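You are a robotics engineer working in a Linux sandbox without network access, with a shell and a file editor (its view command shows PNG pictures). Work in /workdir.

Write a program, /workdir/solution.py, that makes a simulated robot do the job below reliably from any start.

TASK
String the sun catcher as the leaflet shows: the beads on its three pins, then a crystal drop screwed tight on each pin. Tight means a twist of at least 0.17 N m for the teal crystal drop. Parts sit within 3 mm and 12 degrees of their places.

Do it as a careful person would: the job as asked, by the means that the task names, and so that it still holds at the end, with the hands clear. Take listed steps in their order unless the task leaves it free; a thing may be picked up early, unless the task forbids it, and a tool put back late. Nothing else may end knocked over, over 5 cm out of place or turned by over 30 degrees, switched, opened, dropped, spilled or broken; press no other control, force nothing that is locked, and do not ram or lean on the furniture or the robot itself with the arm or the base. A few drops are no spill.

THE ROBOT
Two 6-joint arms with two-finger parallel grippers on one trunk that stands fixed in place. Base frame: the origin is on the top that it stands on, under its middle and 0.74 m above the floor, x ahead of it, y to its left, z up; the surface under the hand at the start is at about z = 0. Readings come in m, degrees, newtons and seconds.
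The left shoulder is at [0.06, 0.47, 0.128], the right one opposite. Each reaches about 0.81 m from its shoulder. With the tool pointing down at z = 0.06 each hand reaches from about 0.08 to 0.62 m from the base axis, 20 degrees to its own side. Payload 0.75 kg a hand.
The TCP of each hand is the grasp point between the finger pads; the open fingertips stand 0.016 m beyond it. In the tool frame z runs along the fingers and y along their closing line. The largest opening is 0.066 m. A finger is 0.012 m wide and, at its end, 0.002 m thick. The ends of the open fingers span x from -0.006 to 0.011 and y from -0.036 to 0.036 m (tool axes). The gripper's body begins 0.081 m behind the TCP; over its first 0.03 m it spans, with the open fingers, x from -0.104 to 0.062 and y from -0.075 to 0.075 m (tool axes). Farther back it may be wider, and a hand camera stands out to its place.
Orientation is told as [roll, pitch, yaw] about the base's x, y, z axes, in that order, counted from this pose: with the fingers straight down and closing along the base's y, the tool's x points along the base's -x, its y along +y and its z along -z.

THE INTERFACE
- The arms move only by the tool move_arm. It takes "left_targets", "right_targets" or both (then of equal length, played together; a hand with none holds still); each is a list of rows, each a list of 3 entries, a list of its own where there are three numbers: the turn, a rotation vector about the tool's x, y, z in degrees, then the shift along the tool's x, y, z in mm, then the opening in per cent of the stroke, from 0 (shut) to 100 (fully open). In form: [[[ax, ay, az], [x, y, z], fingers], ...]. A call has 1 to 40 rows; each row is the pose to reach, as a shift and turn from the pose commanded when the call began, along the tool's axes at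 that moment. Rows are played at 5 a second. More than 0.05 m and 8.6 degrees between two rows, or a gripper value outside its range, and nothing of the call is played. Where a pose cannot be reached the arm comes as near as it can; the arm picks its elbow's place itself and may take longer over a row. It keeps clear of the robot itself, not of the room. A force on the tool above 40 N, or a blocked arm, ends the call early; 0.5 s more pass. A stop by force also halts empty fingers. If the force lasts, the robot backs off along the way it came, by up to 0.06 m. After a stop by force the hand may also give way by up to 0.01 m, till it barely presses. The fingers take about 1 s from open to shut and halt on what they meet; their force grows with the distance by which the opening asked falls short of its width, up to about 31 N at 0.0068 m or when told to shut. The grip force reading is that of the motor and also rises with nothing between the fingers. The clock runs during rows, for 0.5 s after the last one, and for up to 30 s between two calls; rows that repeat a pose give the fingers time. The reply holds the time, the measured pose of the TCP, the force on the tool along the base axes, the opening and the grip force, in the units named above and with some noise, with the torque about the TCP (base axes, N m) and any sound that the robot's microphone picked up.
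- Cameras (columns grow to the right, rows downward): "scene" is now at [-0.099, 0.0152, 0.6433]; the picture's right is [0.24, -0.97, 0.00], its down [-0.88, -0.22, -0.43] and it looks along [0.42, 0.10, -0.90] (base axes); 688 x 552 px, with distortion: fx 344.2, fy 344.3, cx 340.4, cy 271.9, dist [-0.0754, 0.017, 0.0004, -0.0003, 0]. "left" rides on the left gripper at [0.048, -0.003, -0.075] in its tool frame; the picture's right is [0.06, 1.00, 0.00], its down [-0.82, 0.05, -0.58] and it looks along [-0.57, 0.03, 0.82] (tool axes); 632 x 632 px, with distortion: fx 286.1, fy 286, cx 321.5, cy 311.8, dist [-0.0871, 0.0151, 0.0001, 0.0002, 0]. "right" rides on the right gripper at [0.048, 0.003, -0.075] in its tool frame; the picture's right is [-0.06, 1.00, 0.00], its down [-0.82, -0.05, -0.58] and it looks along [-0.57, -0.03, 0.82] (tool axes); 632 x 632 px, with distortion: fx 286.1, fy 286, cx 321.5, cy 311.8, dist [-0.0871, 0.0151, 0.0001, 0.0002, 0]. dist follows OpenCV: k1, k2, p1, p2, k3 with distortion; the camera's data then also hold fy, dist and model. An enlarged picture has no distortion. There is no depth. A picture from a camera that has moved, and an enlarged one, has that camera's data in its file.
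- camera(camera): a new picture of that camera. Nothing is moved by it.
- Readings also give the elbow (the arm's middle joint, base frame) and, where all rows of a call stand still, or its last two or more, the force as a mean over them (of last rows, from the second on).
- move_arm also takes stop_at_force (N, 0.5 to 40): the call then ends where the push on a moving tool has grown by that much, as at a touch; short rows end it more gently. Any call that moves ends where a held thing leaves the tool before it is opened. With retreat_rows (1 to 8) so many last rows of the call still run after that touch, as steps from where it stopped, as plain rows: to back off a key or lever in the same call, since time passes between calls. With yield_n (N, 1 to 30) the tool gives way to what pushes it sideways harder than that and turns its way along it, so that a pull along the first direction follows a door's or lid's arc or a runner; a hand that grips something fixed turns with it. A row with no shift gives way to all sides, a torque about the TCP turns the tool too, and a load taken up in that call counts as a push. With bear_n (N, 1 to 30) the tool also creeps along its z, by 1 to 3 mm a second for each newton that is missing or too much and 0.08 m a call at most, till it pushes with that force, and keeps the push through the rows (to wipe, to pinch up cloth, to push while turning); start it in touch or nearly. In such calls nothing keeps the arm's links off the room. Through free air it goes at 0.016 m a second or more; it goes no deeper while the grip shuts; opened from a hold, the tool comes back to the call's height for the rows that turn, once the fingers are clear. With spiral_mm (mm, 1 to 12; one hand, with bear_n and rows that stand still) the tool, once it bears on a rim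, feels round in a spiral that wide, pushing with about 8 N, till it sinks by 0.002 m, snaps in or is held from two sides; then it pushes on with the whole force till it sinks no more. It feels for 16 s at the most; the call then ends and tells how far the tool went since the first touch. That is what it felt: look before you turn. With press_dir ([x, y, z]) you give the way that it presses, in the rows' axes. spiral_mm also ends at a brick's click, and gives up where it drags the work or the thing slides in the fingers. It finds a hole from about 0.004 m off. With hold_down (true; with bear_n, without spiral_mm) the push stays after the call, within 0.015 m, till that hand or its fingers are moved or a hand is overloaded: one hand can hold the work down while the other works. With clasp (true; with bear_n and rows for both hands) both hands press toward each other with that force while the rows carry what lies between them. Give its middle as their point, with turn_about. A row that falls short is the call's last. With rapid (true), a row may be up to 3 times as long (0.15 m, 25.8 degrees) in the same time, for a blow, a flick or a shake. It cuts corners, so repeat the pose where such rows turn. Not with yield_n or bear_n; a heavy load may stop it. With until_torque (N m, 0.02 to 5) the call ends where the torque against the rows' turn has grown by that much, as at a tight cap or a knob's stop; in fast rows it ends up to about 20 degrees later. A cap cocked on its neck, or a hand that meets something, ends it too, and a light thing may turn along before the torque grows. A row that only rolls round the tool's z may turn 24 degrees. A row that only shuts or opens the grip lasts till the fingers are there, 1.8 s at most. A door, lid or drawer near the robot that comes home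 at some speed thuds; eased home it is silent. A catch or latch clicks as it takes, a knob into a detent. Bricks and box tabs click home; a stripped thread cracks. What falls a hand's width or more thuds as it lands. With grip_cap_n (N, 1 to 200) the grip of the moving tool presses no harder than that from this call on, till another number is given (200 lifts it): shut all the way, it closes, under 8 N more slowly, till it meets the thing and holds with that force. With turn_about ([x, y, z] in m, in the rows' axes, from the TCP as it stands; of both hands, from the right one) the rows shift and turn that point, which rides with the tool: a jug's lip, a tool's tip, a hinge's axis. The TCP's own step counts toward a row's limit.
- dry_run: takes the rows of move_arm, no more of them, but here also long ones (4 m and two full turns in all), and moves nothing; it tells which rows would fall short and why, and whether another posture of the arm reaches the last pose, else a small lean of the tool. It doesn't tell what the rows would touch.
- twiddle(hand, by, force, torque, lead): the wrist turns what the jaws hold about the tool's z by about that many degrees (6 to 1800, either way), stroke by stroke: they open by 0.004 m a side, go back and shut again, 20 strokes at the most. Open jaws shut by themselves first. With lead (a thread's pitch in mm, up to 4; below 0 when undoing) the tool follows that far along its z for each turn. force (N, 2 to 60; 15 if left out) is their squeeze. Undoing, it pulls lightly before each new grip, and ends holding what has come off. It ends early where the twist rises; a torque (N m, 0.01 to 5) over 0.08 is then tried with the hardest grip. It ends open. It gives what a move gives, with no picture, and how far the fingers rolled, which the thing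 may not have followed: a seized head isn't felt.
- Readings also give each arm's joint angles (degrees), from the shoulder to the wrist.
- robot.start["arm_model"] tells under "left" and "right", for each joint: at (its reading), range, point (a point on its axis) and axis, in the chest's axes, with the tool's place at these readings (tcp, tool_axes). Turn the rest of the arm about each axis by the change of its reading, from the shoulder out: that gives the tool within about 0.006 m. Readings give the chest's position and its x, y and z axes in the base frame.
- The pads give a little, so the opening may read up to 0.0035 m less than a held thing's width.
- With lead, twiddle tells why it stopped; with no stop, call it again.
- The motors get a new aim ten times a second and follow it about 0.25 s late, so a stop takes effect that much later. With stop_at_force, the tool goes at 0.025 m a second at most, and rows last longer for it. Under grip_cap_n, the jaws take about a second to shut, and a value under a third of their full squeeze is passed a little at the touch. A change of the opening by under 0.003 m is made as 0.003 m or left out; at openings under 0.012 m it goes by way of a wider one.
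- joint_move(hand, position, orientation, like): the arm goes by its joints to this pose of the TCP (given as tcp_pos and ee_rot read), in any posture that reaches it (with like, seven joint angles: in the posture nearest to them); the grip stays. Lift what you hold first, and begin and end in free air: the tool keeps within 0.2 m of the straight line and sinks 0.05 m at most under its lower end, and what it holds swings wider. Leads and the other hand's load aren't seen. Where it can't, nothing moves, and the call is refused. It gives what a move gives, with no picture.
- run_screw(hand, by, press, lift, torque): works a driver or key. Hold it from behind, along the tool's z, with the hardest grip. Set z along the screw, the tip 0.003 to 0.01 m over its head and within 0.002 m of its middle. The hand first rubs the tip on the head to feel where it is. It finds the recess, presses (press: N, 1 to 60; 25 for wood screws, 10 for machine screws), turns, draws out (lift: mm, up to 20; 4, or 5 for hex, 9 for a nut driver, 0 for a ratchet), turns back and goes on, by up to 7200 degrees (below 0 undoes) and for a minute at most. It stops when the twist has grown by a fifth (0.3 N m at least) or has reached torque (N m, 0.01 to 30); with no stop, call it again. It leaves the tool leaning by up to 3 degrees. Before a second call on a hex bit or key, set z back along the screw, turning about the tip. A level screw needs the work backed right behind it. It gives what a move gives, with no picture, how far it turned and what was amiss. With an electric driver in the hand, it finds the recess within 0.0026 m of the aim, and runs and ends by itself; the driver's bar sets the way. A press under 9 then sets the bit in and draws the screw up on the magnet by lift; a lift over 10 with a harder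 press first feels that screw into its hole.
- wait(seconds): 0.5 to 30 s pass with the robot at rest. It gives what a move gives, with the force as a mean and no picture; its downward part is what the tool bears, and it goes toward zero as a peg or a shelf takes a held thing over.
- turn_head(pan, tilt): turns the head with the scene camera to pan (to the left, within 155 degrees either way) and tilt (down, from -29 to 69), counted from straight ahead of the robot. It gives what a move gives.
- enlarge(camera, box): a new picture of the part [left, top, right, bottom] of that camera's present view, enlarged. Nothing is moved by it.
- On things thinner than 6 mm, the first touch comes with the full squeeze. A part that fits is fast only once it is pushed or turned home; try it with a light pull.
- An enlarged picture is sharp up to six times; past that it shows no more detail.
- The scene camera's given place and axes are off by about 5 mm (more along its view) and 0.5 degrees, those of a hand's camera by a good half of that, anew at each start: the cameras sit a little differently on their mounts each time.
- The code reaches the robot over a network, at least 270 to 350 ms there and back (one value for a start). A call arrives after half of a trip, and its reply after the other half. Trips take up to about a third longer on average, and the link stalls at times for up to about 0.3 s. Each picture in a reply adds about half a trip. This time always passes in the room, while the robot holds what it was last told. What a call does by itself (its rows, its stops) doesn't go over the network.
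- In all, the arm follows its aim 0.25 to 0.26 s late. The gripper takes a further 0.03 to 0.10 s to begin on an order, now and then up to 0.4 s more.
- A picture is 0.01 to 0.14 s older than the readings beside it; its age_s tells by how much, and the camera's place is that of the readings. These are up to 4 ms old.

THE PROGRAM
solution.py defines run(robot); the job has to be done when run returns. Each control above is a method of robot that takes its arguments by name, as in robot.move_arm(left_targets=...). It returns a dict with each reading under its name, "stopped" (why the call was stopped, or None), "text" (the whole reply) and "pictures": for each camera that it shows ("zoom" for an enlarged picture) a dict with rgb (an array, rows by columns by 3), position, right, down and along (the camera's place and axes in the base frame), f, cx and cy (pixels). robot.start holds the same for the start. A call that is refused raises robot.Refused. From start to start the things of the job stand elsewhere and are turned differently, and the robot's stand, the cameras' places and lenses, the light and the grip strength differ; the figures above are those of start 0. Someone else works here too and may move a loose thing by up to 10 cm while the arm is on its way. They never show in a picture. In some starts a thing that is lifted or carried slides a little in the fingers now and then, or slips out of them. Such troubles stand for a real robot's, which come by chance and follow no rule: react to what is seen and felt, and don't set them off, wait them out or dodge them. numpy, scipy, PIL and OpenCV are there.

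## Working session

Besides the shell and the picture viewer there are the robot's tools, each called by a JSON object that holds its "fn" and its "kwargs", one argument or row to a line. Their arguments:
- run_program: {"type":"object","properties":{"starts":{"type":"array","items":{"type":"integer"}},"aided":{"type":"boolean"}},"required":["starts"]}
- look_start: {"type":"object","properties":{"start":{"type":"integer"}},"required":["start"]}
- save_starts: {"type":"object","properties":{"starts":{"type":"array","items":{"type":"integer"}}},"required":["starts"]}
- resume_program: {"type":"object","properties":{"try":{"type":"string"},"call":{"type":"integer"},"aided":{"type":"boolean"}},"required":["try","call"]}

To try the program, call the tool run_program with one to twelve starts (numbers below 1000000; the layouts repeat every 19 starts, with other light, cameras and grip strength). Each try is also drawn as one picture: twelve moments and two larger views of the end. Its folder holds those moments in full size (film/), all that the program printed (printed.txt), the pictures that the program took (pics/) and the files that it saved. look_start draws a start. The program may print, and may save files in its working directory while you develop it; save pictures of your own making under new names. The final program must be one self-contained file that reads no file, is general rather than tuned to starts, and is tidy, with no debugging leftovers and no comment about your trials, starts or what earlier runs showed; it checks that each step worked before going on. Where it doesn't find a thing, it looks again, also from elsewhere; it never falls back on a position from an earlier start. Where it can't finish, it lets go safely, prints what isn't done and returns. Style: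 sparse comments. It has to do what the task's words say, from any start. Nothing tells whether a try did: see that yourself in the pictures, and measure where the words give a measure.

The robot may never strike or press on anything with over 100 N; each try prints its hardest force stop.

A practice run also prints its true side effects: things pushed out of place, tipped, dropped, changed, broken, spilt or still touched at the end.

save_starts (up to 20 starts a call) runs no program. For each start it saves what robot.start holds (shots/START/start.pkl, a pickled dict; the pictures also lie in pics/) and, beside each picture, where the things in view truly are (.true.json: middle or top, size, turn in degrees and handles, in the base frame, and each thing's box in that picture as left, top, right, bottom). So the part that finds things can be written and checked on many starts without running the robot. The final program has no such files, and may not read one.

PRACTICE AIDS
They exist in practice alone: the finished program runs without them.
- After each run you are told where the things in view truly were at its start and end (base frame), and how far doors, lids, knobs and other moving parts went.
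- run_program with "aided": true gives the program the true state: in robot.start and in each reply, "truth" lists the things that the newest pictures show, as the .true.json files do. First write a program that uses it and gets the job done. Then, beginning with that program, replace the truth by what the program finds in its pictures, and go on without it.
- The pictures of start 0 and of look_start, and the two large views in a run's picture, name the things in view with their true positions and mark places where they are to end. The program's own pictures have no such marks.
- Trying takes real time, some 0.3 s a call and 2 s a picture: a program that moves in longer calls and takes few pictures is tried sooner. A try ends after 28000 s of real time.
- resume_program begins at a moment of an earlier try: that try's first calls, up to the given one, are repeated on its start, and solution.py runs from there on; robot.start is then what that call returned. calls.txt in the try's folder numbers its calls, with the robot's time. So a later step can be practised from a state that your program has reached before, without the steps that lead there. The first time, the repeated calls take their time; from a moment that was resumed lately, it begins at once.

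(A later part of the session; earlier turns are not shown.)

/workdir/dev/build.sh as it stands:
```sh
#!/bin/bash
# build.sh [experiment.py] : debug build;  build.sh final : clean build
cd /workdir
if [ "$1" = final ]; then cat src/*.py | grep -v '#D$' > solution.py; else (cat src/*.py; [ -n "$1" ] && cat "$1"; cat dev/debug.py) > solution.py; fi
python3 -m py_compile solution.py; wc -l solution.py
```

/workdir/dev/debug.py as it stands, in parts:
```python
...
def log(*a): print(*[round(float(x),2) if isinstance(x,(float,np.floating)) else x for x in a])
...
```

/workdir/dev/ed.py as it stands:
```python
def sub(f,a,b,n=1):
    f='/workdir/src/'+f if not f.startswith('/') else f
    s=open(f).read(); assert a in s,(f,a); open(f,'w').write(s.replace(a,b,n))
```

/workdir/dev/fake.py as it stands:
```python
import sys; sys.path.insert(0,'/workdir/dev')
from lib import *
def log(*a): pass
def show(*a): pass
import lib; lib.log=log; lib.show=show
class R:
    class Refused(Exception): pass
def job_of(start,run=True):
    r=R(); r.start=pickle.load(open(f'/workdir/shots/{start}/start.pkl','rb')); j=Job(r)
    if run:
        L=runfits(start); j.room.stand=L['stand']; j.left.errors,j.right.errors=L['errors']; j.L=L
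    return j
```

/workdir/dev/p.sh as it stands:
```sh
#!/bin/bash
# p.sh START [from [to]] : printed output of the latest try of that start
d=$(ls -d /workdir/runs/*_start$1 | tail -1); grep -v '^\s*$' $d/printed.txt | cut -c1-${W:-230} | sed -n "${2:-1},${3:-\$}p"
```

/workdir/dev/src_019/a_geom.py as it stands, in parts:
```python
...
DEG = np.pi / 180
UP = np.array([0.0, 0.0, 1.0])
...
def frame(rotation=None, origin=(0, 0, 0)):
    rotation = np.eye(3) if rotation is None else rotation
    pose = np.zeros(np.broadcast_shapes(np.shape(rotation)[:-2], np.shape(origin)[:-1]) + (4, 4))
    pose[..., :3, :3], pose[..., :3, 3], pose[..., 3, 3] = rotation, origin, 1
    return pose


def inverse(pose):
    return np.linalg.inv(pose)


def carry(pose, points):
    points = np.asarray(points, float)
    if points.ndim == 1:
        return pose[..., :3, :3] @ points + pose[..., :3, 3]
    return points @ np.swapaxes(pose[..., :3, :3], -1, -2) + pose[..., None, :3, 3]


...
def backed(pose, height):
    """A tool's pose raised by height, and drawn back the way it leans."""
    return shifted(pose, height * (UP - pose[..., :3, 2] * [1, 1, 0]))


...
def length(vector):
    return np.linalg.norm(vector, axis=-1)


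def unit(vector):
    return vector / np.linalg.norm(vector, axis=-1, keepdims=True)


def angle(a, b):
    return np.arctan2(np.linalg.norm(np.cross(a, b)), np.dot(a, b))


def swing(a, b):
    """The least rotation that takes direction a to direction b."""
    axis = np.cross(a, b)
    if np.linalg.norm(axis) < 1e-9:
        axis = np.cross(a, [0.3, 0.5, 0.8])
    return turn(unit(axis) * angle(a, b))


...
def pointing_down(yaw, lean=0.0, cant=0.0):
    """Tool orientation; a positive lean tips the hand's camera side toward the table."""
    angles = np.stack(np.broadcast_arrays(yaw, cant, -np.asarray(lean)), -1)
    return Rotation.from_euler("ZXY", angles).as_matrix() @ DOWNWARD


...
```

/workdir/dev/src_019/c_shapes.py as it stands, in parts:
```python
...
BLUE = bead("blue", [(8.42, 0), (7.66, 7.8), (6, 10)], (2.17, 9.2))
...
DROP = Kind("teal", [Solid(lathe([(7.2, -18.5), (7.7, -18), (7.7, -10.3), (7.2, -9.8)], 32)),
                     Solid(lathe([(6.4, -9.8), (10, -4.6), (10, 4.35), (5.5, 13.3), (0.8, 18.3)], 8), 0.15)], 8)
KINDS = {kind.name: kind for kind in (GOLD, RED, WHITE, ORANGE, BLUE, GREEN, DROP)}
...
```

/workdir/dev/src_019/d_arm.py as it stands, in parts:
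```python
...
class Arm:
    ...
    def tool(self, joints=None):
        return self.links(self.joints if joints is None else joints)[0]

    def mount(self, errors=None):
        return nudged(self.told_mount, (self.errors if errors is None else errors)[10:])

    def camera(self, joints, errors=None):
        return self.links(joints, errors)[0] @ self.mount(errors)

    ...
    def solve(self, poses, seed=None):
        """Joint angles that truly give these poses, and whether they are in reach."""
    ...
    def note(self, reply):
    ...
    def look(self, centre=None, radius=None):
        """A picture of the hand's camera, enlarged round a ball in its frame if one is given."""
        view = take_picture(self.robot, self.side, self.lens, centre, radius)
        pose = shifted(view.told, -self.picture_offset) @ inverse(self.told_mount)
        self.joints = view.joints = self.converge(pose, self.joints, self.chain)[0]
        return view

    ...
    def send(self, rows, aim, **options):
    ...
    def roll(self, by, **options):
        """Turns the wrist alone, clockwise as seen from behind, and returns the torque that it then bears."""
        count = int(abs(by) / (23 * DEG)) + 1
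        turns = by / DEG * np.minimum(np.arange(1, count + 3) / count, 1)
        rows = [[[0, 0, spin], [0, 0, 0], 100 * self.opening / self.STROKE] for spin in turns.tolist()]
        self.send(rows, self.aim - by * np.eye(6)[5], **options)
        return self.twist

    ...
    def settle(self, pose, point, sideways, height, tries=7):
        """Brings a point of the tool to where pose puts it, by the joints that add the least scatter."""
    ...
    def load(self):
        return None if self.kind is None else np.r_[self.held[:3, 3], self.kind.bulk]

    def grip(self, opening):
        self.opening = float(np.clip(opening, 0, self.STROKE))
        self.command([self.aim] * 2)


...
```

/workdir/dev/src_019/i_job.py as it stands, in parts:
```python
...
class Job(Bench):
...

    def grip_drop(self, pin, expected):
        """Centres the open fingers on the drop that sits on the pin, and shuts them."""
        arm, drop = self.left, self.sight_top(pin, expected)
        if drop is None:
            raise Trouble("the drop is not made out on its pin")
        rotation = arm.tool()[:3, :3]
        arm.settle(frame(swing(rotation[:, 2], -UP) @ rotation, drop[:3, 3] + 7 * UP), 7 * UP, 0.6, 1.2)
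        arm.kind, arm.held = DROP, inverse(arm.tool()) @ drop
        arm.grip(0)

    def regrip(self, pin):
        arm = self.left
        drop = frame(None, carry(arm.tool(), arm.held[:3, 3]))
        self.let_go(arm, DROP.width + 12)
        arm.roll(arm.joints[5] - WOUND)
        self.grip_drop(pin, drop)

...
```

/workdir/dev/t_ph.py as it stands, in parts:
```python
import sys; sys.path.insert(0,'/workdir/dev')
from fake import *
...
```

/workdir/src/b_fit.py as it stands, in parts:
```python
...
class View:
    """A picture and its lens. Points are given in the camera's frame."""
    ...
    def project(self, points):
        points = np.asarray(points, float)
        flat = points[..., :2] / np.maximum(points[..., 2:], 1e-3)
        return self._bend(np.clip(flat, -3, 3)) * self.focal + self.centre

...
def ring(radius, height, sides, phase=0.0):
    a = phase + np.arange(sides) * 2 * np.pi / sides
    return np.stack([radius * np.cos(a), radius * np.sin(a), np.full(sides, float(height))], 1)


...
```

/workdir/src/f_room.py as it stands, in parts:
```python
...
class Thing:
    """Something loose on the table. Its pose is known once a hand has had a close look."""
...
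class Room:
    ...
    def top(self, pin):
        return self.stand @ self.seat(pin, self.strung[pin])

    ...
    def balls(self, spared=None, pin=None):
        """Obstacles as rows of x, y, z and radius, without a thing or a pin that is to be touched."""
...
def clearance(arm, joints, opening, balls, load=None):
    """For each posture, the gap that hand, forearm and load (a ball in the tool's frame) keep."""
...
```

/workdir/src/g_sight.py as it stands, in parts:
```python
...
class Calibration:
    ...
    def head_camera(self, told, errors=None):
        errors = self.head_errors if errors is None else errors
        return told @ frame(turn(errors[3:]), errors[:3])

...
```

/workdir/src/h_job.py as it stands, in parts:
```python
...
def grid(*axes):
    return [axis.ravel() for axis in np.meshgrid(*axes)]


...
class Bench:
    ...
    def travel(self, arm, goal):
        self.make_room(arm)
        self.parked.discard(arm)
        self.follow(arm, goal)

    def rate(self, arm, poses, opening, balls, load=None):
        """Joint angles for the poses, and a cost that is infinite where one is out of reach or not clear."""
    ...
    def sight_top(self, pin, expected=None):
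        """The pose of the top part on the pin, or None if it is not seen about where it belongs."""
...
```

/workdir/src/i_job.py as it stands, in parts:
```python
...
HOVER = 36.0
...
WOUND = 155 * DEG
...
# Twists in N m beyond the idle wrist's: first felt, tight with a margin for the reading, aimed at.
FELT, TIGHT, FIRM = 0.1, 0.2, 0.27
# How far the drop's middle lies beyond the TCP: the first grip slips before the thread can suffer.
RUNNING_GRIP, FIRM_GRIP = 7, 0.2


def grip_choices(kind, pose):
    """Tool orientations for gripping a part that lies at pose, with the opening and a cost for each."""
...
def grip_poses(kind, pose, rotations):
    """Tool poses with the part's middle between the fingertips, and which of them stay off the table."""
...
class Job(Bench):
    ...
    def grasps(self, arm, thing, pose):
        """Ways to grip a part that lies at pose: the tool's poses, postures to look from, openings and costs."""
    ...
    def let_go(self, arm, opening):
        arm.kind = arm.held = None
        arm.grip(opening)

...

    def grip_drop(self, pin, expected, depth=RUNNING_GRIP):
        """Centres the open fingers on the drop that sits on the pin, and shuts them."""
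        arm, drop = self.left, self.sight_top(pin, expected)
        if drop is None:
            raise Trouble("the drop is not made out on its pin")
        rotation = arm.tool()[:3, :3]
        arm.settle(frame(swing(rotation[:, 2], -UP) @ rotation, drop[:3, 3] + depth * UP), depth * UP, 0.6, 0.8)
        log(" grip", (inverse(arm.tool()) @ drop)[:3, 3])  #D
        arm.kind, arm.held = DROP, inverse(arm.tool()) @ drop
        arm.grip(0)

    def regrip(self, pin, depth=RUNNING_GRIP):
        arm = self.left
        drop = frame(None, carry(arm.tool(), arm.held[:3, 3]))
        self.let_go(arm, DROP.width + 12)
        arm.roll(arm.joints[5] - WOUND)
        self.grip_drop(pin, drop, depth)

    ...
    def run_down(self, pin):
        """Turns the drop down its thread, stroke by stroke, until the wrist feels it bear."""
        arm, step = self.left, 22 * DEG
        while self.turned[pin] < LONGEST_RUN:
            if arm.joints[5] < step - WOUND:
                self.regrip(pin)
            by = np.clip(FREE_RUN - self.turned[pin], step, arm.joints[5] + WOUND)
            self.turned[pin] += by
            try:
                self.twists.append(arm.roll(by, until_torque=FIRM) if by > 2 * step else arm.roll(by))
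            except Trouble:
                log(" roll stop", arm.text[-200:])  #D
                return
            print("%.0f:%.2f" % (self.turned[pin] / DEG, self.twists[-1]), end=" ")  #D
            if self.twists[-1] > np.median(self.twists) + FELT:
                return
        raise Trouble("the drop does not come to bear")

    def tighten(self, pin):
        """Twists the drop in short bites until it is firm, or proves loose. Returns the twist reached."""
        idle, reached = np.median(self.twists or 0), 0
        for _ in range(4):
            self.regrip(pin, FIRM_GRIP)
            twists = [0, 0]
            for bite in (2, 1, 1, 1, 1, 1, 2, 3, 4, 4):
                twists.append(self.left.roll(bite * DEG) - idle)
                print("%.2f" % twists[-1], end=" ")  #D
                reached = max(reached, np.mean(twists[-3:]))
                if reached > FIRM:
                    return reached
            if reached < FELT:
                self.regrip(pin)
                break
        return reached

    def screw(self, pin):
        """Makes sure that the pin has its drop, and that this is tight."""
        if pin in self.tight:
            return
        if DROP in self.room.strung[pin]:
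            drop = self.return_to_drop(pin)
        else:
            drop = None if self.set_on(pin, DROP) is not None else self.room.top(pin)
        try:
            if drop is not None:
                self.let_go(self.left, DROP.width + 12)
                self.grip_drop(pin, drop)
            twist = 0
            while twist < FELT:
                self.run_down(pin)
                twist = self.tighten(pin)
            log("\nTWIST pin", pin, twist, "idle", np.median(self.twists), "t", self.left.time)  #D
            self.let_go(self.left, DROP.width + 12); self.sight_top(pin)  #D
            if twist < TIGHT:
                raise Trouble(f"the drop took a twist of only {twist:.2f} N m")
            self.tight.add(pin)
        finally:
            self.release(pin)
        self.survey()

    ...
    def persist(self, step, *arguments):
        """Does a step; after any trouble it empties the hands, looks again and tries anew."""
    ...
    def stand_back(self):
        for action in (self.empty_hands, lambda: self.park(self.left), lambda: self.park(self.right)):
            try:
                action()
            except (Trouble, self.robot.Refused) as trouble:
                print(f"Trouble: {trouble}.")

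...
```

```bash
cd /workdir && cat > dev/exp11.py <<'EOF'

import pickle
def _resumed(robot,start,n):
    now=robot.start; robot.start=pickle.load(open(f'/workdir/shots/{start}/start.pkl','rb')); job=Job(robot)
    L=pickle.load(open(f'/workdir/runs/020_start{start}/log.pkl','rb')); f=[x for x in L['fits'] if x['n']==n][0]
    job.left.errors,job.right.errors=f['errors']; job.room.stand=L['stand']; job.room.strung=[[KINDS[k] for k in s] for s in f['strung']]
    r=robot.wait(seconds=0.5)
    for a in job.arms: a.note(r); a.aim=a.joints.copy()
    job.left.opening=32.0
    return job

def run(robot):
    job=_resumed(robot,54,152); arm=job.left
    def regrip(depth=7,dx=0,start=WOUND,first=False):
        drop=job.room.top(1)
        if not first: job.let_go(arm,32); arm.roll(arm.joints[5]-start)
        drop=job.sight_top(1,drop); R=arm.tool()[:3,:3]; R=swing(R[:,2],-UP)@R
        arm.settle(frame(R,drop[:3,3]+depth*UP-dx*R[:,0]),depth*UP,0.4,0.4); arm.kind,arm.held=DROP,inverse(arm.tool())@drop; arm.grip(0)
        print("GRIP",depth,dx,arm.held[:3,3],"w",arm.width,re.findall(r"left_gripper_force: ([-\d.]+)",arm.text),"F",arm.force)
    def bites(size,n,hold=0):
        out=[]
        for _ in range(n):
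            j=arm.joints[5]; t=arm.roll(size*DEG); lag=(arm.joints[5]-arm.aim[5])/DEG
            out.append("%.2f"%t+("(%.2f)"%np.mean([arm.roll(0) for _ in range(hold)]) if hold else "")+"/%.2f"%lag)
        print("BITES",size," ".join(out))
    print("FREE"); arm.roll(-2*DEG); bites(8,6,2); arm.roll(-48*DEG); bites(1,6); arm.roll(-4*DEG)
    regrip(first=True)
    for k in range(6):
        bites(8,4,2); regrip()
    for depth in (3,2,1.3,0.6,0,-0.7,-1.5,7):
        regrip(depth); bites(5,5)
    regrip()
    job.let_go(arm,32)
EOF
dev/build.sh dev/exp11.py
```

```text
1899 solution.py
```

{"fn": "resume_program", "kwargs": {
  "try": "020_start54",
  "call": 742
}}

```text
start 54: the program ran to its end; ended at 1521 s after 273 calls; force stops 0; side effects: none; picture: runs/022_start54/film.png
truly, at the start (base frame, m): gold spacer bead middle [0.494, 0.315, 0.005], turned -99.0 degrees; blue barrel bead middle [0.129, 0.366, 0.01], turned -119.0 degrees; white pearl bead middle [0.239, -0.193, 0.008], turned 17.0 degrees; green faceted bead middle [0.285, 0.225, 0.008], turned -8.0 degrees; gold spacer bead middle [0.11, -0.01, 0.005], turned 5.0 degrees; red round bead middle [0.255, 0.397, 0.009], turned 16.0 degrees; white pearl bead middle [0.04, -0.159, 0.008], turned 119.0 degrees; orange faceted bead middle [0.156, 0.266, 0.01], turned -109.0 degrees; white pearl bead middle [0.282, 0.184, 0.008], turned -35.0 degrees; blue barrel bead middle [0.33, 0.094, 0.01], turned -92.0 degrees; green faceted bead middle [0.095, 0.061, 0.008], turned -22.0 degrees; gold spacer bead middle [0.37, 0.371, 0.005], turned 106.0 degrees; blue barrel bead middle [0.123, 0.132, 0.01], turned 26.0 degrees; white pearl bead middle [0.345, -0.074, 0.008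], turned 90.0 degrees; green faceted bead middle [0.266, 0.295, 0.008], turned -10.0 degrees; teal crystal drop middle [0.278, -0.239, 0.01], turned 42.0 degrees
truly, at the end (base frame, m): blue barrel bead middle [0.235, 0.059, 0.132], turned -148.0 degrees; white pearl bead middle [0.234, 0.005, 0.083], turned -22.0 degrees; green faceted bead middle [0.237, 0.115, 0.098], turned 0.0 degrees; gold spacer bead middle [0.237, 0.115, 0.051], turned 91.0 degrees; red round bead middle [0.235, 0.06, 0.064], turned -26.0 degrees; white pearl bead middle [0.236, 0.115, 0.083], turned -137.0 degrees; orange faceted bead middle [0.236, 0.06, 0.097], turned -122.0 degrees; white pearl bead middle [0.236, 0.06, 0.08], turned -34.0 degrees; blue barrel bead middle [0.236, 0.005, 0.066], turned -112.0 degrees; green faceted bead middle [0.235, 0.004, 0.098], turned 22.0 degrees; gold spacer bead middle [0.235, 0.059, 0.051], turned 64.0 degrees; blue barrel bead middle [0.237, 0.115, 0.066], turned 52.0 degrees; white pearl bead middle [0.235, 0.06, 0.114], turned 83.0 degrees; green faceted bead middle [0.236, 0.061, 0.149], turned -42.0 degrees; teal crystal drop middle [0.278, -0.239, 0.01], turned 42.0 degrees; teal crystal drop middle [0.236, 0.115, 0.124], turned 65.0 degrees
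```

```bash
cd /workdir && dev/p.sh 54 | grep -v "^  #" | sed -e 's/^ top \[\(.*\)\] /@ \1 /' | cut -c1-200
```

```text
FREE
BITES 8 0.04(0.06)/0.60 0.04(0.03)/0.56 0.01(0.05)/0.68 0.08(0.01)/0.32 0.05(0.04)/0.60 0.06(0.04)/0.40
BITES 1 0.05/0.67 0.03/0.66 0.04/0.66 0.08/0.52 0.10/0.49 0.01/0.71
@ -0.9  0.1  0.1 39.56
GRIP 7 0 [ 0.  -0.   7.4] w 18.599999999999998 ['32.3'] F [ 0.4  0.4 -0.2]
BITES 8 0.08(0.07)/0.21 0.12(0.09)/0.29 0.15(0.08)/0.56 0.09(0.09)/0.41
@ -0.8  0.2 -0.1 7.99
GRIP 7 0 [-0.7 -0.7  7. ] w 18.599999999999998 ['33.5'] F [ 0.3  1.1 -0.3]
BITES 8 0.19(0.10)/0.77 0.18(0.08)/0.96 0.22(0.12)/0.77 0.21(0.15)/0.86
@ -0.7  0.4 -0.2 22.16
GRIP 7 0 [-0.1  0.1  7.2] w 18.3 ['33.0'] F [-0.8  0.3  0. ]
BITES 8 0.22(0.11)/0.73 0.26(0.12)/0.78 0.25(0.15)/0.90 0.31(0.14)/0.97
@ -0.6  0.3 -0.1 1.74
GRIP 7 0 [0.3 0.1 6.6] w 18.3 ['33.4'] F [ 0.   0.6 -0.5]
BITES 8 0.24(0.14)/1.09 0.29(0.12)/0.89 0.29(0.12)/1.19 0.24(0.12)/0.76
@ -0.6  0.1 -0.2 36.18
GRIP 7 0 [-0.3 -0.2  7.3] w 18.599999999999998 ['32.7'] F [-2.1  3.6  0.1]
BITES 8 0.29(0.17)/1.19 0.22(0.14)/0.77 0.28(0.15)/1.17 0.29(0.13)/1.08
@ -0.5  0.2 -0.3 34.12
GRIP 7 0 [-0.   0.3  6.9] w 18.3 ['32.9'] F [-0.5  3.7  0.9]
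BITES 8 0.28(0.17)/0.98 0.23(0.14)/1.08 0.30(0.11)/0.79 0.28(0.15)/1.19
@ -0.6  0.3 -0.1 31.96
GRIP 7 0 [0.1 0.3 6.5] w 18.3 ['32.7'] F [0.2 2.7 0.2]
@ -0.7  0.1 -0.1 31.92
GRIP 3 0 [-0.  -0.   2.9] w 18.3 ['32.9'] F [ 1.4 -0.3  0.2]
BITES 5 0.22/0.91 0.28/1.17 0.31/1.20 0.22/0.93 0.20/0.80
@ -0.4  0.2  0.1 30.41
GRIP 2 0 [-0.3  0.5  1.6] w 18.3 ['33.2'] F [-0.8  0.5 -0.3]
BITES 5 0.16/0.99 0.13/0.60 0.24/0.74 0.20/1.03 0.19/0.75
@ -0.5  0.2 -0.1 29.12
GRIP 1.3 0 [0.1 0.2 1.3] w 17.4 ['33.2'] F [-0.9  1.7  0.7]
BITES 5 0.14/0.91 0.17/0.79 0.27/0.95 0.20/0.92 0.22/1.03
@ -0.4  0.4 -0.1 27.73
GRIP 0.6 0 [ 0.  -0.1  0.9] w 17.0 ['33.0'] F [-0.1  2.4 -0.5]
BITES 5 0.21/1.08 0.22/1.15 0.24/1.02 0.29/1.06 0.18/0.89
@ -0.3  0.2 -0.1 26.39
GRIP 0 0 [ 0.2 -0.8  0. ] w 17.0 ['33.2'] F [ 0.3  0.5 -0.2]
BITES 5 0.20/0.73 0.15/0.93 0.18/1.11 0.24/1.26 0.22/1.07
@ -0.2  0.2 -0.1 25.02
GRIP -0.7 0 [ 0.2  0.3 -0.5] w 16.7 ['32.9'] F [-0.6  1.3 -0.6]
BITES 5 0.21/0.82 0.22/0.89 0.21/1.06 0.25/1.14 0.15/0.71
@ -0.   0.1 -0.1 23.68
GRIP -1.5 0 [-0.1  0.  -1.9] w 16.400000000000002 ['32.8'] F [ 0.9 -2.3  0.2]
BITES 5 0.25/1.03 0.22/1.01 0.20/1.06 0.22/1.28 0.21/1.03
@ -0.2  0.3 -0.1 22.36
GRIP 7 0 [0.2 0.  7.2] w 18.599999999999998 ['32.7'] F [ 0.7 -0.9 -0.7]
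BITES 5 0.30/1.07 0.25/0.95 0.29/1.15 0.25/1.12 0.29/1.28
@ -0.1  0.3 -0.  20.38
GRIP 7 0 [0.4 0.2 7.7] w 18.599999999999998 ['33.7'] F [-0.3 -0.5 -0.1]
```

```bash
cd /workdir && python3 - <<'EOF'
s=open('dev/exp11.py').read()
s=s[:s.index('    def bites')]+'''    def bite(size,count=1):
        rows=[[[0,0,size*(k+1)/count],[0,0,0],100*arm.opening/66] for k in range(count)]
        arm.send(rows,arm.aim-size*DEG*np.eye(6)[5]); return arm.twist
    def bites(size,n,count=1): t=[bite(size,count) for _ in range(n)]; print("BITES",size,count," ".join("%.2f"%x for x in t),"mean %.3f"%np.mean(t))
    print("FREE"); arm.roll(-2*DEG); bites(5,8); arm.roll(-40*DEG); bites(10,6); arm.roll(-60*DEG)
    regrip(first=True)
    for k in range(6):
        bites(5,5); regrip()
    bites(10,5); regrip(); bites(3,5); regrip(); bites(5,5,3); regrip(); bites(20,3)
    for thr in (0.17,0.2,0.23,0.26,0.29,0.32):
        regrip(); rows=[[[0,0,2.0*k],[0,0,0],0] for k in range(1,9)]
        try: arm.send(rows,arm.aim-16*DEG*np.eye(6)[5],until_torque=thr); print("THR",thr,"no stop",arm.twist)
        except Trouble as e: print("THR",thr,"stop",arm.twist,str(e)[26:45])
    regrip()
    job.let_go(arm,32)
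'''
open('dev/exp12.py','w').write(s)
EOF
dev/build.sh dev/exp12.py
```

```text
1900 solution.py
```

{"fn": "resume_program", "kwargs": {
  "try": "020_start54",
  "call": 742
}}

```text
start 54: the program ran to its end; ended at 1356 s after 168 calls; force stops 0; side effects: none; picture: runs/023_start54/film.png
truly, at the start (base frame, m): gold spacer bead middle [0.494, 0.315, 0.005], turned -99.0 degrees; blue barrel bead middle [0.129, 0.366, 0.01], turned -119.0 degrees; white pearl bead middle [0.239, -0.193, 0.008], turned 17.0 degrees; green faceted bead middle [0.285, 0.225, 0.008], turned -8.0 degrees; gold spacer bead middle [0.11, -0.01, 0.005], turned 5.0 degrees; red round bead middle [0.255, 0.397, 0.009], turned 16.0 degrees; white pearl bead middle [0.04, -0.159, 0.008], turned 119.0 degrees; orange faceted bead middle [0.156, 0.266, 0.01], turned -109.0 degrees; white pearl bead middle [0.282, 0.184, 0.008], turned -35.0 degrees; blue barrel bead middle [0.33, 0.094, 0.01], turned -92.0 degrees; green faceted bead middle [0.095, 0.061, 0.008], turned -22.0 degrees; gold spacer bead middle [0.37, 0.371, 0.005], turned 106.0 degrees; blue barrel bead middle [0.123, 0.132, 0.01], turned 26.0 degrees; white pearl bead middle [0.345, -0.074, 0.008], turned 90.0 degrees; green faceted bead middle [0.266, 0.295, 0.008], turned -10.0 degrees; teal crystal drop middle [0.278, -0.239, 0.01], turned 42.0 degrees
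truly, at the end (base frame, m): blue barrel bead middle [0.235, 0.059, 0.132], turned -148.0 degrees; white pearl bead middle [0.234, 0.005, 0.083], turned -21.0 degrees; green faceted bead middle [0.236, 0.115, 0.098], turned 0.0 degrees; gold spacer bead middle [0.236, 0.115, 0.051], turned 91.0 degrees; red round bead middle [0.235, 0.06, 0.064], turned -26.0 degrees; white pearl bead middle [0.236, 0.115, 0.083], turned -137.0 degrees; orange faceted bead middle [0.236, 0.06, 0.097], turned -122.0 degrees; blue barrel bead middle [0.236, 0.005, 0.066], turned -112.0 degrees; green faceted bead middle [0.235, 0.004, 0.098], turned 22.0 degrees; blue barrel bead middle [0.236, 0.115, 0.066], turned 52.0 degrees; white pearl bead middle [0.235, 0.06, 0.114], turned 83.0 degrees; green faceted bead middle [0.236, 0.061, 0.149], turned -42.0 degrees; teal crystal drop middle [0.278, -0.239, 0.01], turned 42.0 degrees; teal crystal drop middle [0.235, 0.115, 0.124], turned 71.0 degrees; teal crystal drop middle [0.091, -0.068, 0.01], turned 170.0 degrees; stringing vice middle [0.235, 0.06, 0.082], turned -90.0 degrees
```

```bash
cd /workdir && dev/p.sh 54 | grep -v "^  #" | grep -v GRIP | sed -e 's/^ top \[\(.*\)\] /@ /' | cut -c1-200
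```

```text
FREE
BITES 5 1 0.06 0.04 0.06 0.00 0.06 0.04 0.05 0.03 mean 0.042
BITES 10 1 0.05 0.05 0.04 0.04 0.02 0.04 mean 0.040
@ 39.52
BITES 5 1 0.12 0.12 0.09 0.15 0.10 mean 0.116
@ 15.47
BITES 5 1 0.14 0.19 0.16 0.14 0.20 mean 0.166
@ 36.84
BITES 5 1 0.17 0.25 0.29 0.23 0.26 mean 0.240
@ 13.85
BITES 5 1 0.30 0.37 0.35 0.37 0.31 mean 0.340
@ 40.65
BITES 5 1 0.36 0.31 0.25 0.32 0.35 mean 0.318
@ 38.99
BITES 5 1 0.36 0.29 0.29 0.31 0.37 mean 0.324
@ 37.4
BITES 10 1 0.37 0.31 0.36 0.34 0.34 mean 0.344
@ 34.57
BITES 3 1 0.28 0.33 0.35 0.43 0.36 mean 0.350
@ 32.73
BITES 5 3 0.33 0.35 0.38 0.29 0.27 mean 0.324
@ 30.48
BITES 20 1 0.28 0.32 0.24 mean 0.280
@ 29.53
THR 0.17 stop -0.31 stopped in row 3 (l
@ 29.67
THR 0.2 stop -0.27 stopped in row 3 (l
@ 29.76
THR 0.23 stop -0.19 stopped in row 7 (l
@ 29.22
THR 0.26 stop -0.2 stopped in row 8 (l
@ 28.38
THR 0.29 no stop 0.36
@ 27.28
THR 0.32 no stop 0.29
@ 26.07
```

```bash
cd /workdir && cat > /tmp/e4.py <<'EOF'
import sys; sys.path.insert(0,'/workdir/dev')
from ed import sub
sub('i_job.py','def grip_drop(self, pin, expected, depth=RUNNING_GRIP):','def grip_drop(self, pin, expected):')
sub('i_job.py','''drop[:3, 3] + depth * UP), depth * UP, 0.6, 0.8)
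        log(" grip", (inverse(arm.tool()) @ drop)[:3, 3])  #D
''','''drop[:3, 3] + 7 * UP), 7 * UP, 0.6, 1.2)
''')
sub('i_job.py','def regrip(self, pin, depth=RUNNING_GRIP):','def regrip(self, pin):')
sub('i_job.py','self.grip_drop(pin, drop, depth)','self.grip_drop(pin, drop)')
sub('i_job.py','''FELT, TIGHT, FIRM = 0.1, 0.2, 0.27
# How far the drop's middle lies beyond the TCP: the first grip slips before the thread can suffer.
RUNNING_GRIP, FIRM_GRIP = 7, 0.2
''','''FELT, TIGHT, FIRM = 0.1, 0.19, 0.26
''')
sub('i_job.py','''            self.regrip(pin, FIRM_GRIP)
            twists = [0, 0]
            for bite in (2, 1, 1, 1, 1, 1, 2, 3, 4, 4):
                twists.append(self.left.roll(bite * DEG) - idle)
''','''            self.regrip(pin)
            twists = [0, 0]
            for _ in range(7):
                twists.append(self.left.roll(5 * DEG) - idle)
''')
sub('i_job.py','''                self.regrip(pin)
                break
''','''                break
''')
sub('d_arm.py','''        turns = by / DEG * np.minimum(np.arange(1, count + 3) / count, 1)
''','''        # A short turn is read at once, before the pads creep; a long one first comes to rest.
        turns = by / DEG * np.minimum(np.arange(1, count + (3 if count > 1 else 1)) / count, 1)
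''')
EOF
python3 /tmp/e4.py; dev/p.sh 44 | grep -v "^  #" | grep -E "^map|Trouble|search|plan|dry" | tail -42 | cut -c1-200
```

```text
map [285.   63.8] teal:375,117 teal:147,5 teal:102,79 red:354,-412 orange:237,-350 green:356,34 green:237,-407 blue:29,-62 purple:355,-348 purple:344,-59 purple:298,-351 purple:237,-60 white:299,-413 
Trouble: neither hand can get at a blue part.
map [285.   63.8] teal:375,117 teal:147,5 teal:102,79 red:354,-412 orange:237,-350 green:356,34 green:237,-407 blue:29,-62 purple:355,-349 purple:344,-59 purple:298,-351 purple:237,-60 white:300,-413 
search [100 100] []
search [-100  120] []
search [ 60 320] []
search [ 100 -130] []
search [-110 -120] []
search [  40 -300] []
Trouble: no blue part is in sight.
map [285.   63.8] teal:375,117 teal:147,5 teal:102,79 red:354,-412 orange:237,-350 green:356,34 green:237,-407 blue:29,-62 purple:355,-348 purple:344,-59 purple:298,-351 purple:237,-60 white:299,-413 
search [-100  120] []
search [ 60 320] []
search [ 100 -130] []
search [-110 -120] []
search [  40 -300] []
search [100 100] []
Trouble: no blue part is in sight.
map [285.   63.8] teal:375,117 teal:147,5 teal:102,79 red:354,-412 orange:237,-350 green:356,34 green:237,-407 blue:29,-62 purple:355,-348 purple:344,-59 purple:298,-351 purple:237,-60 white:300,-413 
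search [ 60 320] []
search [ 100 -130] []
search [-110 -120] []
search [  40 -300] []
search [100 100] []
search [-100  120] []
Trouble: no blue part is in sight.
map [285.   63.8] teal:375,117 teal:147,5 teal:102,79 red:354,-412 orange:237,-350 green:356,34 green:237,-407 blue:29,-62 purple:355,-348 purple:344,-59 purple:298,-351 purple:237,-60 white:300,-413 
search [ 100 -130] []
search [-110 -120] []
search [  40 -300] []
search [100 100] []
search [-100  120] []
search [ 60 320] []
Trouble: no blue part is in sight.
map [285.   63.8] teal:375,117 teal:147,5 teal:102,79 red:354,-412 orange:237,-350 green:356,34 green:237,-407 blue:29,-62 purple:355,-349 purple:344,-59 purple:298,-351 purple:237,-60 white:300,-413 
search [-110 -120] []
search [  40 -300] []
search [100 100] []
search [-100  120] []
search [ 60 320] []
search [ 100 -130] []
Trouble: no blue part is in sight.
```

View /workdir/shots/44/pics/000_scene.png

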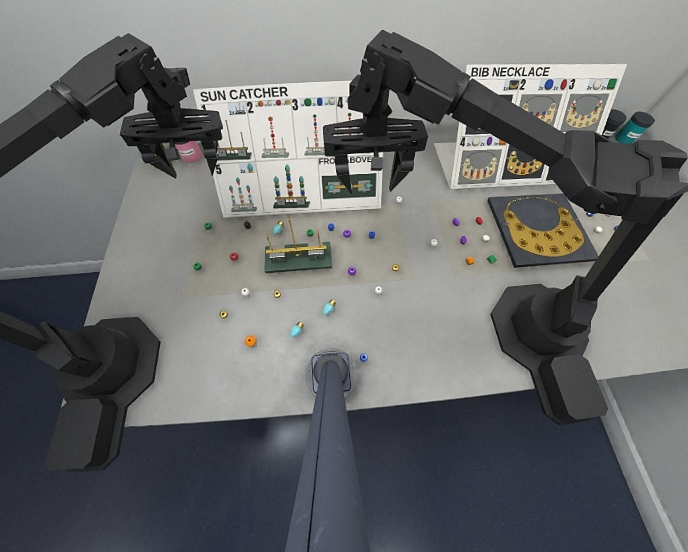

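```bash
cd /workdir && cat > /tmp/t2.py <<'EOF'
import sys; sys.path.insert(0,'/workdir/dev')
from fake import *
import glob,json
j=job_of(44,False); L=pickle.load(open('/workdir/runs/020_start44/log.pkl','rb')); j.room.stand=L['stand']; j.left.errors,j.right.errors=L['errors']
v=View(j.robot.start['pictures']['scene']); cam=j.calibration.head_camera(v.told,L['head'])
im=v.rgb[:,:,::-1].copy(); S=5; x0,y0=270,310
im=cv2.resize(im[y0:y0+130,x0:x0+130],None,fx=S,fy=S,interpolation=cv2.INTER_CUBIC)
im=np.clip(im*1.6,0,255).astype(np.uint8); raw=im.copy()
for r,z in ((62,0),(45,0),(38,20),(38,140)):
    p=(v.project(carry(inverse(cam),ring(r,z,48)))-[x0,y0]+0.5)*S
    cv2.polylines(im,[p.astype(np.int32)],True,(0,255,0),1)
cv2.imwrite('/workdir/view/a.png',np.hstack([raw,im]))
for pl in ([29,-62,10],[31,-68,10]):
  t=Thing('blue',np.array(pl,float),None); j.room.things=[t]
  for a in j.arms:
    P,Lk,O,C=j.grasps(a,t,frame(None,pl)); b=C.argmin(); print(pl,a.side,np.isfinite(C).sum(),C.min().round(2),(Lk[b]/DEG).round())
    R,O,_=grip_choices(BLUE,frame(None,pl)); P,ok=grip_poses(BLUE,frame(None,pl),R); q,f=a.solve(P); cl=clearance(a,q[f],O[f,None],j.room.balls(t)); q2,f2=a.solve(backed(P,HOVER)); cl2=clearance(a,q2[f],O[f,None],j.room.balls(t))
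    o=np.argsort(-np.minimum(cl,cl2))[:5]; print('  reach',f.sum(),[(int(i//1),round(cl[k],1),round(cl2[k],1),bool(f2[i])) for k,i in zip(o,np.flatnonzero(f)[o])])
EOF
python3 /tmp/t2.py; dev/p.sh 44 | grep -v "^  #" | grep -E "Trouble|plan|dry" | tail -22 | head -14| cut -c1-200
```

```text
[29, -62, 10] left 0 inf [72. 49. 59. 49. 89. 63.]
  reach 209 [(93, np.float64(-4.3), np.float64(11.5), False), (70, np.float64(-6.2), np.float64(12.0), False), (275, np.float64(-8.1), np.float64(16.5), True), (23, np.float64(-8.2), np.float64(20.8), True), (251, np.float64(-8.3), np.float64(15.0), True)]
[29, -62, 10] right 1 24.92 [  78.    3.  140.   89.   30. -126.]
  reach 267 [(272, np.float64(0.7), np.float64(35.1), True), (248, np.float64(-0.1), np.float64(37.1), True), (44, np.float64(-0.5), np.float64(34.9), True), (273, np.float64(-1.1), np.float64(31.7), True), (91, np.float64(-1.3), np.float64(16.7), True)]
[31, -68, 10] left 0 inf [72. 50. 56. 49. 90. 64.]
  reach 202 [(93, np.float64(1.3), np.float64(2.2), False), (118, np.float64(-2.6), np.float64(0.6), True), (94, np.float64(-3.0), np.float64(19.5), True), (0, np.float64(-4.6), np.float64(21.2), True), (252, np.float64(-4.6), np.float64(17.2), True)]
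[31, -68, 10] right 14 19.44 [ 88.   4. 123.  18.  35. 130.]
  reach 267 [(272, np.float64(5.3), np.float64(40.6), True), (91, np.float64(5.0), np.float64(23.0), True), (92, np.float64(4.3), np.float64(23.7), True), (248, np.float64(4.2), np.float64(42.7), True), (44, np.float64(3.6), np.float64(40.6), True)]
plan blue [ 30.5 -63.2   9.3] right 22.51 32.84 [ 91.9   3.5 124.2   7.9  30.1 156.4] t 538.6
Trouble: neither hand can get at a blue part.
plan blue [ 334.3 -121.1    8. ] left 2.48 32.84 [ 61.2  46.5  53.9  10.8  56.7 -18.3] t 533.5
plan blue [ 330.3 -124.7   13.4] left 2.4 32.84 [ 61.7  46.7  52.7  10.5  57.5 -17.5] t 562.9
plan white [ 298.7 -274.4    8. ] right 15.02 35.0 [ 40.4   1.  124.4  -2.3  53.7  -7.4] t 553.2
plan white [ 297.  -274.9    7. ] right 15.0 35.0 [ 40.6   0.8 124.8  -2.3  53.5  -7.2] t 609.4
plan white [190.3  91.4   8.6] left 0.12 35.0 [ 68.8  15.5 103.6   5.2  61.1   6.5] t 605.5
Trouble: a white part is not where it was seen.
plan white [225.9 163.5   8. ] left 0.54 35.0 [ 59.1   7.  116.3   5.2  56.9  56.8] t 654.3
plan white [222.  160.    8.7] left 0.0 35.0 [ 60.    7.1 115.9   5.2  57.2  57.6] t 661.1
plan green [403.9 299.2   8. ] left 0.12 34.0 [ 24.   12.4 108.5   5.2  59.2 126.7] t 696.9
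plan green [401.3 295.2   7.1] left 0.01 34.0 [ 24.7  12.3 108.7   5.2  59.1 127.4] t 701.0
plan gold [ 235.3 -164.2    8. ] left 3.06 32.0 [77.2 52.6 42.2 -9.5 66.1 33.5] t 740.2
plan gold [ 234.8 -168.5    8.2] left 2.55 32.0 [75.1 50.  46.4 -2.8 61.1 15.2] t 749.3
```

View /workdir/view/a.png

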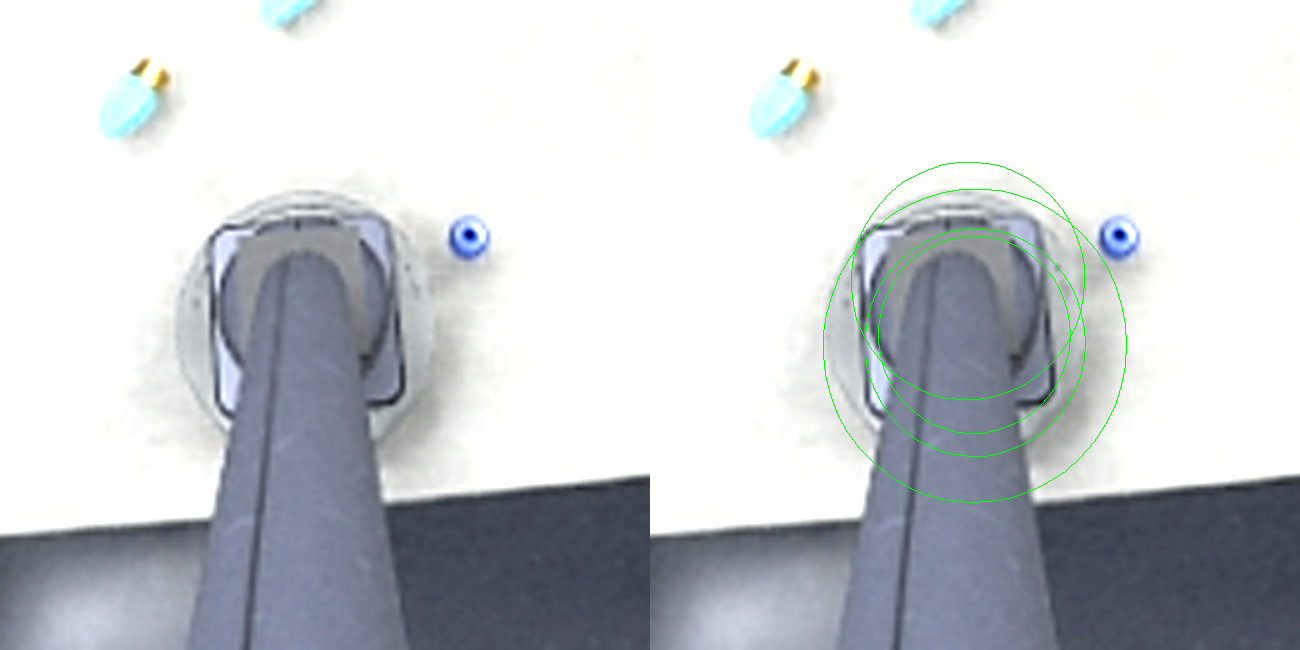

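```bash
cd /workdir && cat > /tmp/t3.py <<'EOF'
import sys; sys.path.insert(0,'/workdir/dev')
from fake import *
import glob,json
from PIL import Image
c=[]
for f in glob.glob('/workdir/runs/020_start*/pics/*_left.json')+glob.glob('/workdir/runs/020_start*/pics/*_right.json'):
    d=json.load(open(f)); p=1000*np.array(d['position']); al=np.array(d['along']); to=np.array([0,0,60])-p
    a=angle(al,to)/DEG
    if a<38: c.append((length(to),a,f,p))
c.sort(key=lambda x:x[0]); 
for x in c[:8]: print(round(x[0]),round(x[1]),x[2][-36:],x[3].round())
ims=[]
for x in (c[0],c[2],c[4]):
    d=json.load(open(x[2])); d['rgb']=np.array(Image.open(x[2][:-5]+'.png').convert('RGB')); v=View(d)
    im=np.clip(v.rgb[:,:,::-1]*1.3,0,255).astype(np.uint8).copy()
    for r,z in ((52,0),(36,20),(25,60),(25,140)):
        p=v.project(carry(inverse(v.told),ring(r,z,48))); cv2.polylines(im,[p.astype(np.int32)],True,(0,255,0),1)
    ims.append(im)
cv2.imwrite('/workdir/view/a.png',np.hstack(ims))
EOF
python3 /tmp/t3.py
```

```text
167 37 /runs/020_start54/pics/626_left.json [107. 108. 128.]
246 24 runs/020_start47/pics/1071_left.json [188. 158.  74.]
336 20 /runs/020_start54/pics/683_left.json [207. 264.  81.]
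356 35 runs/020_start44/pics/651_right.json [254. -55. 304.]Traceback (most recent call last):
  File "/tmp/t3.py", line 13, in <module>
    for x in (c[0],c[2],c[4]):
                        ~^^^
IndexError: list index out of range
```

View /workdir/view/a.png

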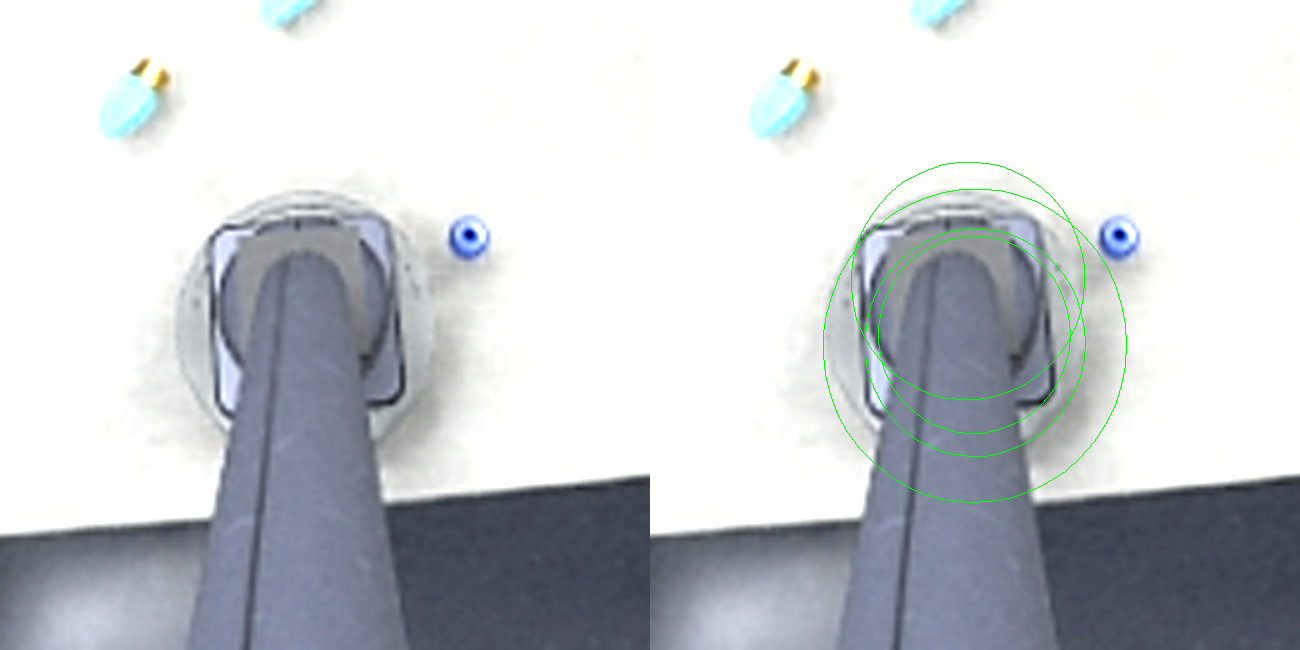

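```bash
cd /workdir && sed -i 's/(c\[0\],c\[2\],c\[4\])/(c[0],c[1])/' /tmp/t3.py && python3 /tmp/t3.py >/dev/null
```

```text
(no output)
```

View /workdir/view/a.png

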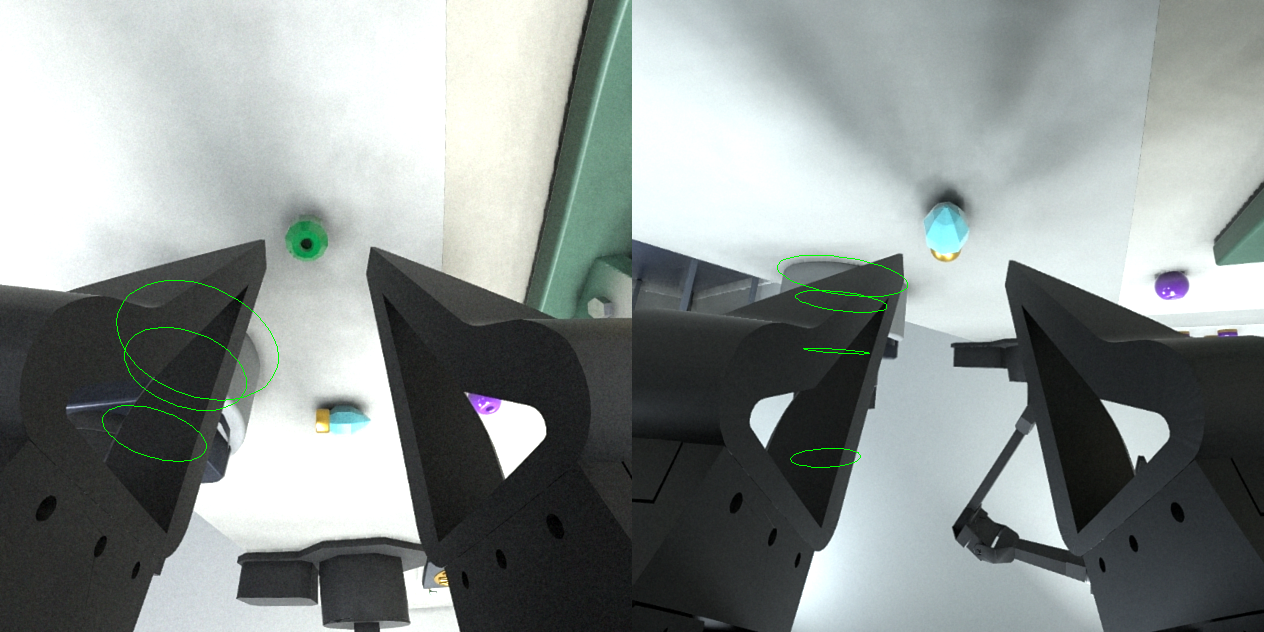

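```bash
cd /workdir && cat > dev/exp13.py <<'EOF'

def run(robot):
    job=Job(robot); job.persist(job.prepare); arm=job.left; arm.grip(66); out=[]
    for pos,tgt in (([60,190,110],[0,0,60]),([170,150,130],[0,0,60]),([20,200,170],[0,0,130])):
        yaw,lean,cant=grid(np.arange(24)*15*DEG,np.array([-45,-30,-15,0,15,30,45])*DEG,np.array([-20,0,20])*DEG)
        R=pointing_down(yaw,lean,cant); P=frame(R,np.array(pos)-R@arm.mount()[:3,3]+40*UP); q,c=job.rate(arm,P,66,job.room.balls()+[0,0,0,15])
        cam=P@arm.mount(); s=unit(carry(inverse(cam),np.array(tgt,float))); want=unit(np.array([0,-0.5,1]))
        c=np.where(c<2,length(s-want),np.inf); b=c.argmin(); print(pos,c[b],s[b])
        try: job.travel(arm,q[b])
        except Trouble as e: print(e); continue
        v=arm.look(); out.append((v.rgb,v.focal,v.centre,v.dist,arm.camera(v.joints)))
    pickle.dump(out,open('pole.pkl','wb')); job.stand_back()
EOF
dev/build.sh dev/exp13.py
```

```text
1875 solution.py
```

{"fn": "run_program", "kwargs": {
  "starts": [44]
}}

```text
start 44: the program ran to its end; ended at 102 s after 46 calls; force stops 0; side effects: none; picture: runs/024_start44/film.png
truly, at the start (base frame, m): gold spacer bead middle [0.193, 0.111, 0.005], turned -172.0 degrees; blue barrel bead middle [0.365, -0.026, 0.01], turned -161.0 degrees; white pearl bead middle [0.442, -0.216, 0.008], turned -28.0 degrees; green faceted bead middle [0.401, 0.294, 0.008], turned 171.0 degrees; gold spacer bead middle [0.237, -0.171, 0.005], turned -51.0 degrees; red round bead middle [0.3, 0.217, 0.009], turned -24.0 degrees; white pearl bead middle [0.181, -0.121, 0.008], turned 170.0 degrees; orange faceted bead middle [0.086, 0.166, 0.01], turned 41.0 degrees; white pearl bead middle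 [0.203, 0.184, 0.008], turned 134.0 degrees; blue barrel bead middle [0.031, -0.068, 0.01], turned 51.0 degrees; green faceted bead middle [0.354, 0.028, 0.008], turned 162.0 degrees; gold spacer bead middle [0.153, 0.231, 0.005], turned -165.0 degrees; blue barrel bead middle [0.332, -0.126, 0.01], turned -76.0 degrees; white pearl bead middle [0.297, -0.279, 0.008], turned -76.0 degrees; green faceted bead middle [0.281, 0.305, 0.008], turned 7.0 degrees; teal crystal drop middle [0.147, -0.004, 0.01], turned -40.0 degrees
truly, at the end (base frame, m): gold spacer bead middle [0.193, 0.111, 0.005], turned -172.0 degrees; blue barrel bead middle [0.365, -0.026, 0.01], turned -161.0 degrees; white pearl bead middle [0.442, -0.216, 0.008], turned -28.0 degrees; green faceted bead middle [0.401, 0.294, 0.008], turned 171.0 degrees; gold spacer bead middle [0.237, -0.171, 0.005], turned -51.0 degrees; red round bead middle [0.3, 0.217, 0.009], turned -24.0 degrees; white pearl bead middle [0.181, -0.121, 0.008], turned 170.0 degrees; orange faceted bead middle [0.086, 0.166, 0.01], turned 41.0 degrees; white pearl bead middle [0.203, 0.184, 0.008], turned 134.0 degrees; blue barrel bead middle [0.031, -0.068, 0.01], turned 51.0 degrees; green faceted bead middle [0.354, 0.028, 0.008], turned 162.0 degrees; gold spacer bead middle [0.153, 0.231, 0.005], turned -165.0 degrees; blue barrel bead middle [0.332, -0.126, 0.01], turned -76.0 degrees; white pearl bead middle [0.297, -0.279, 0.008], turned -76.0 degrees; green faceted bead middle [0.281, 0.305, 0.008], turned 7.0 degrees; teal crystal drop middle [0.147, -0.004, 0.01], turned -40.0 degrees
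```

```bash
cd /workdir && dev/p.sh 44 | tail -5; cat > /tmp/t4.py <<'EOF'
import sys; sys.path.insert(0,'/workdir/dev')
from fake import *
import glob
out=pickle.load(open(sorted(glob.glob('/workdir/runs/*_start44'))[-1]+'/pole.pkl','rb')); ims=[]
for rgb,f,c,dist,cam in out:
    v=View(dict(rgb=rgb,f=f[0],fy=f[1],cx=c[0],cy=c[1],dist=dist,right=cam[:3,0],down=cam[:3,1],along=cam[:3,2],position=cam[:3,3]/1000))
    im=np.clip(255*(rgb[:,:,::-1]/255.)**0.6,0,255).astype(np.uint8).copy()
    for r,z in ((50,0),(38,20),(38,60),(38,100),(38,140)):
        p=v.project(carry(inverse(cam),ring(r,z,48)+[0,4,0])); cv2.polylines(im,[p.astype(np.int32)],True,(0,255,0),1)
    ims.append(im[:420])
cv2.imwrite('/workdir/view/a.png',np.hstack(ims))
EOF
python3 /tmp/t4.py
```

```text
stand change [-0.1 -0.   0.1] [-0.   0.2  0. ]
map [291.3  64. ] teal:381,118 teal:154,4 teal:108,77 red:364,-412 red:309,224 orange:246,-351 orange:95,174 green:409,300 green:363,35 green:290,312 green:247,-408 blue:375,-20 blue:343,-121 blue:39,-62 purple:365,-348 purple:351
[60, 190, 110] 0.18599787239556478 [-0.1 -0.3  0.9]
[170, 150, 130] 0.14556200400926494 [-0.  -0.3  0.9]
[20, 200, 170] 0.22560331398026548 [-0.  -0.2  1. ]
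```

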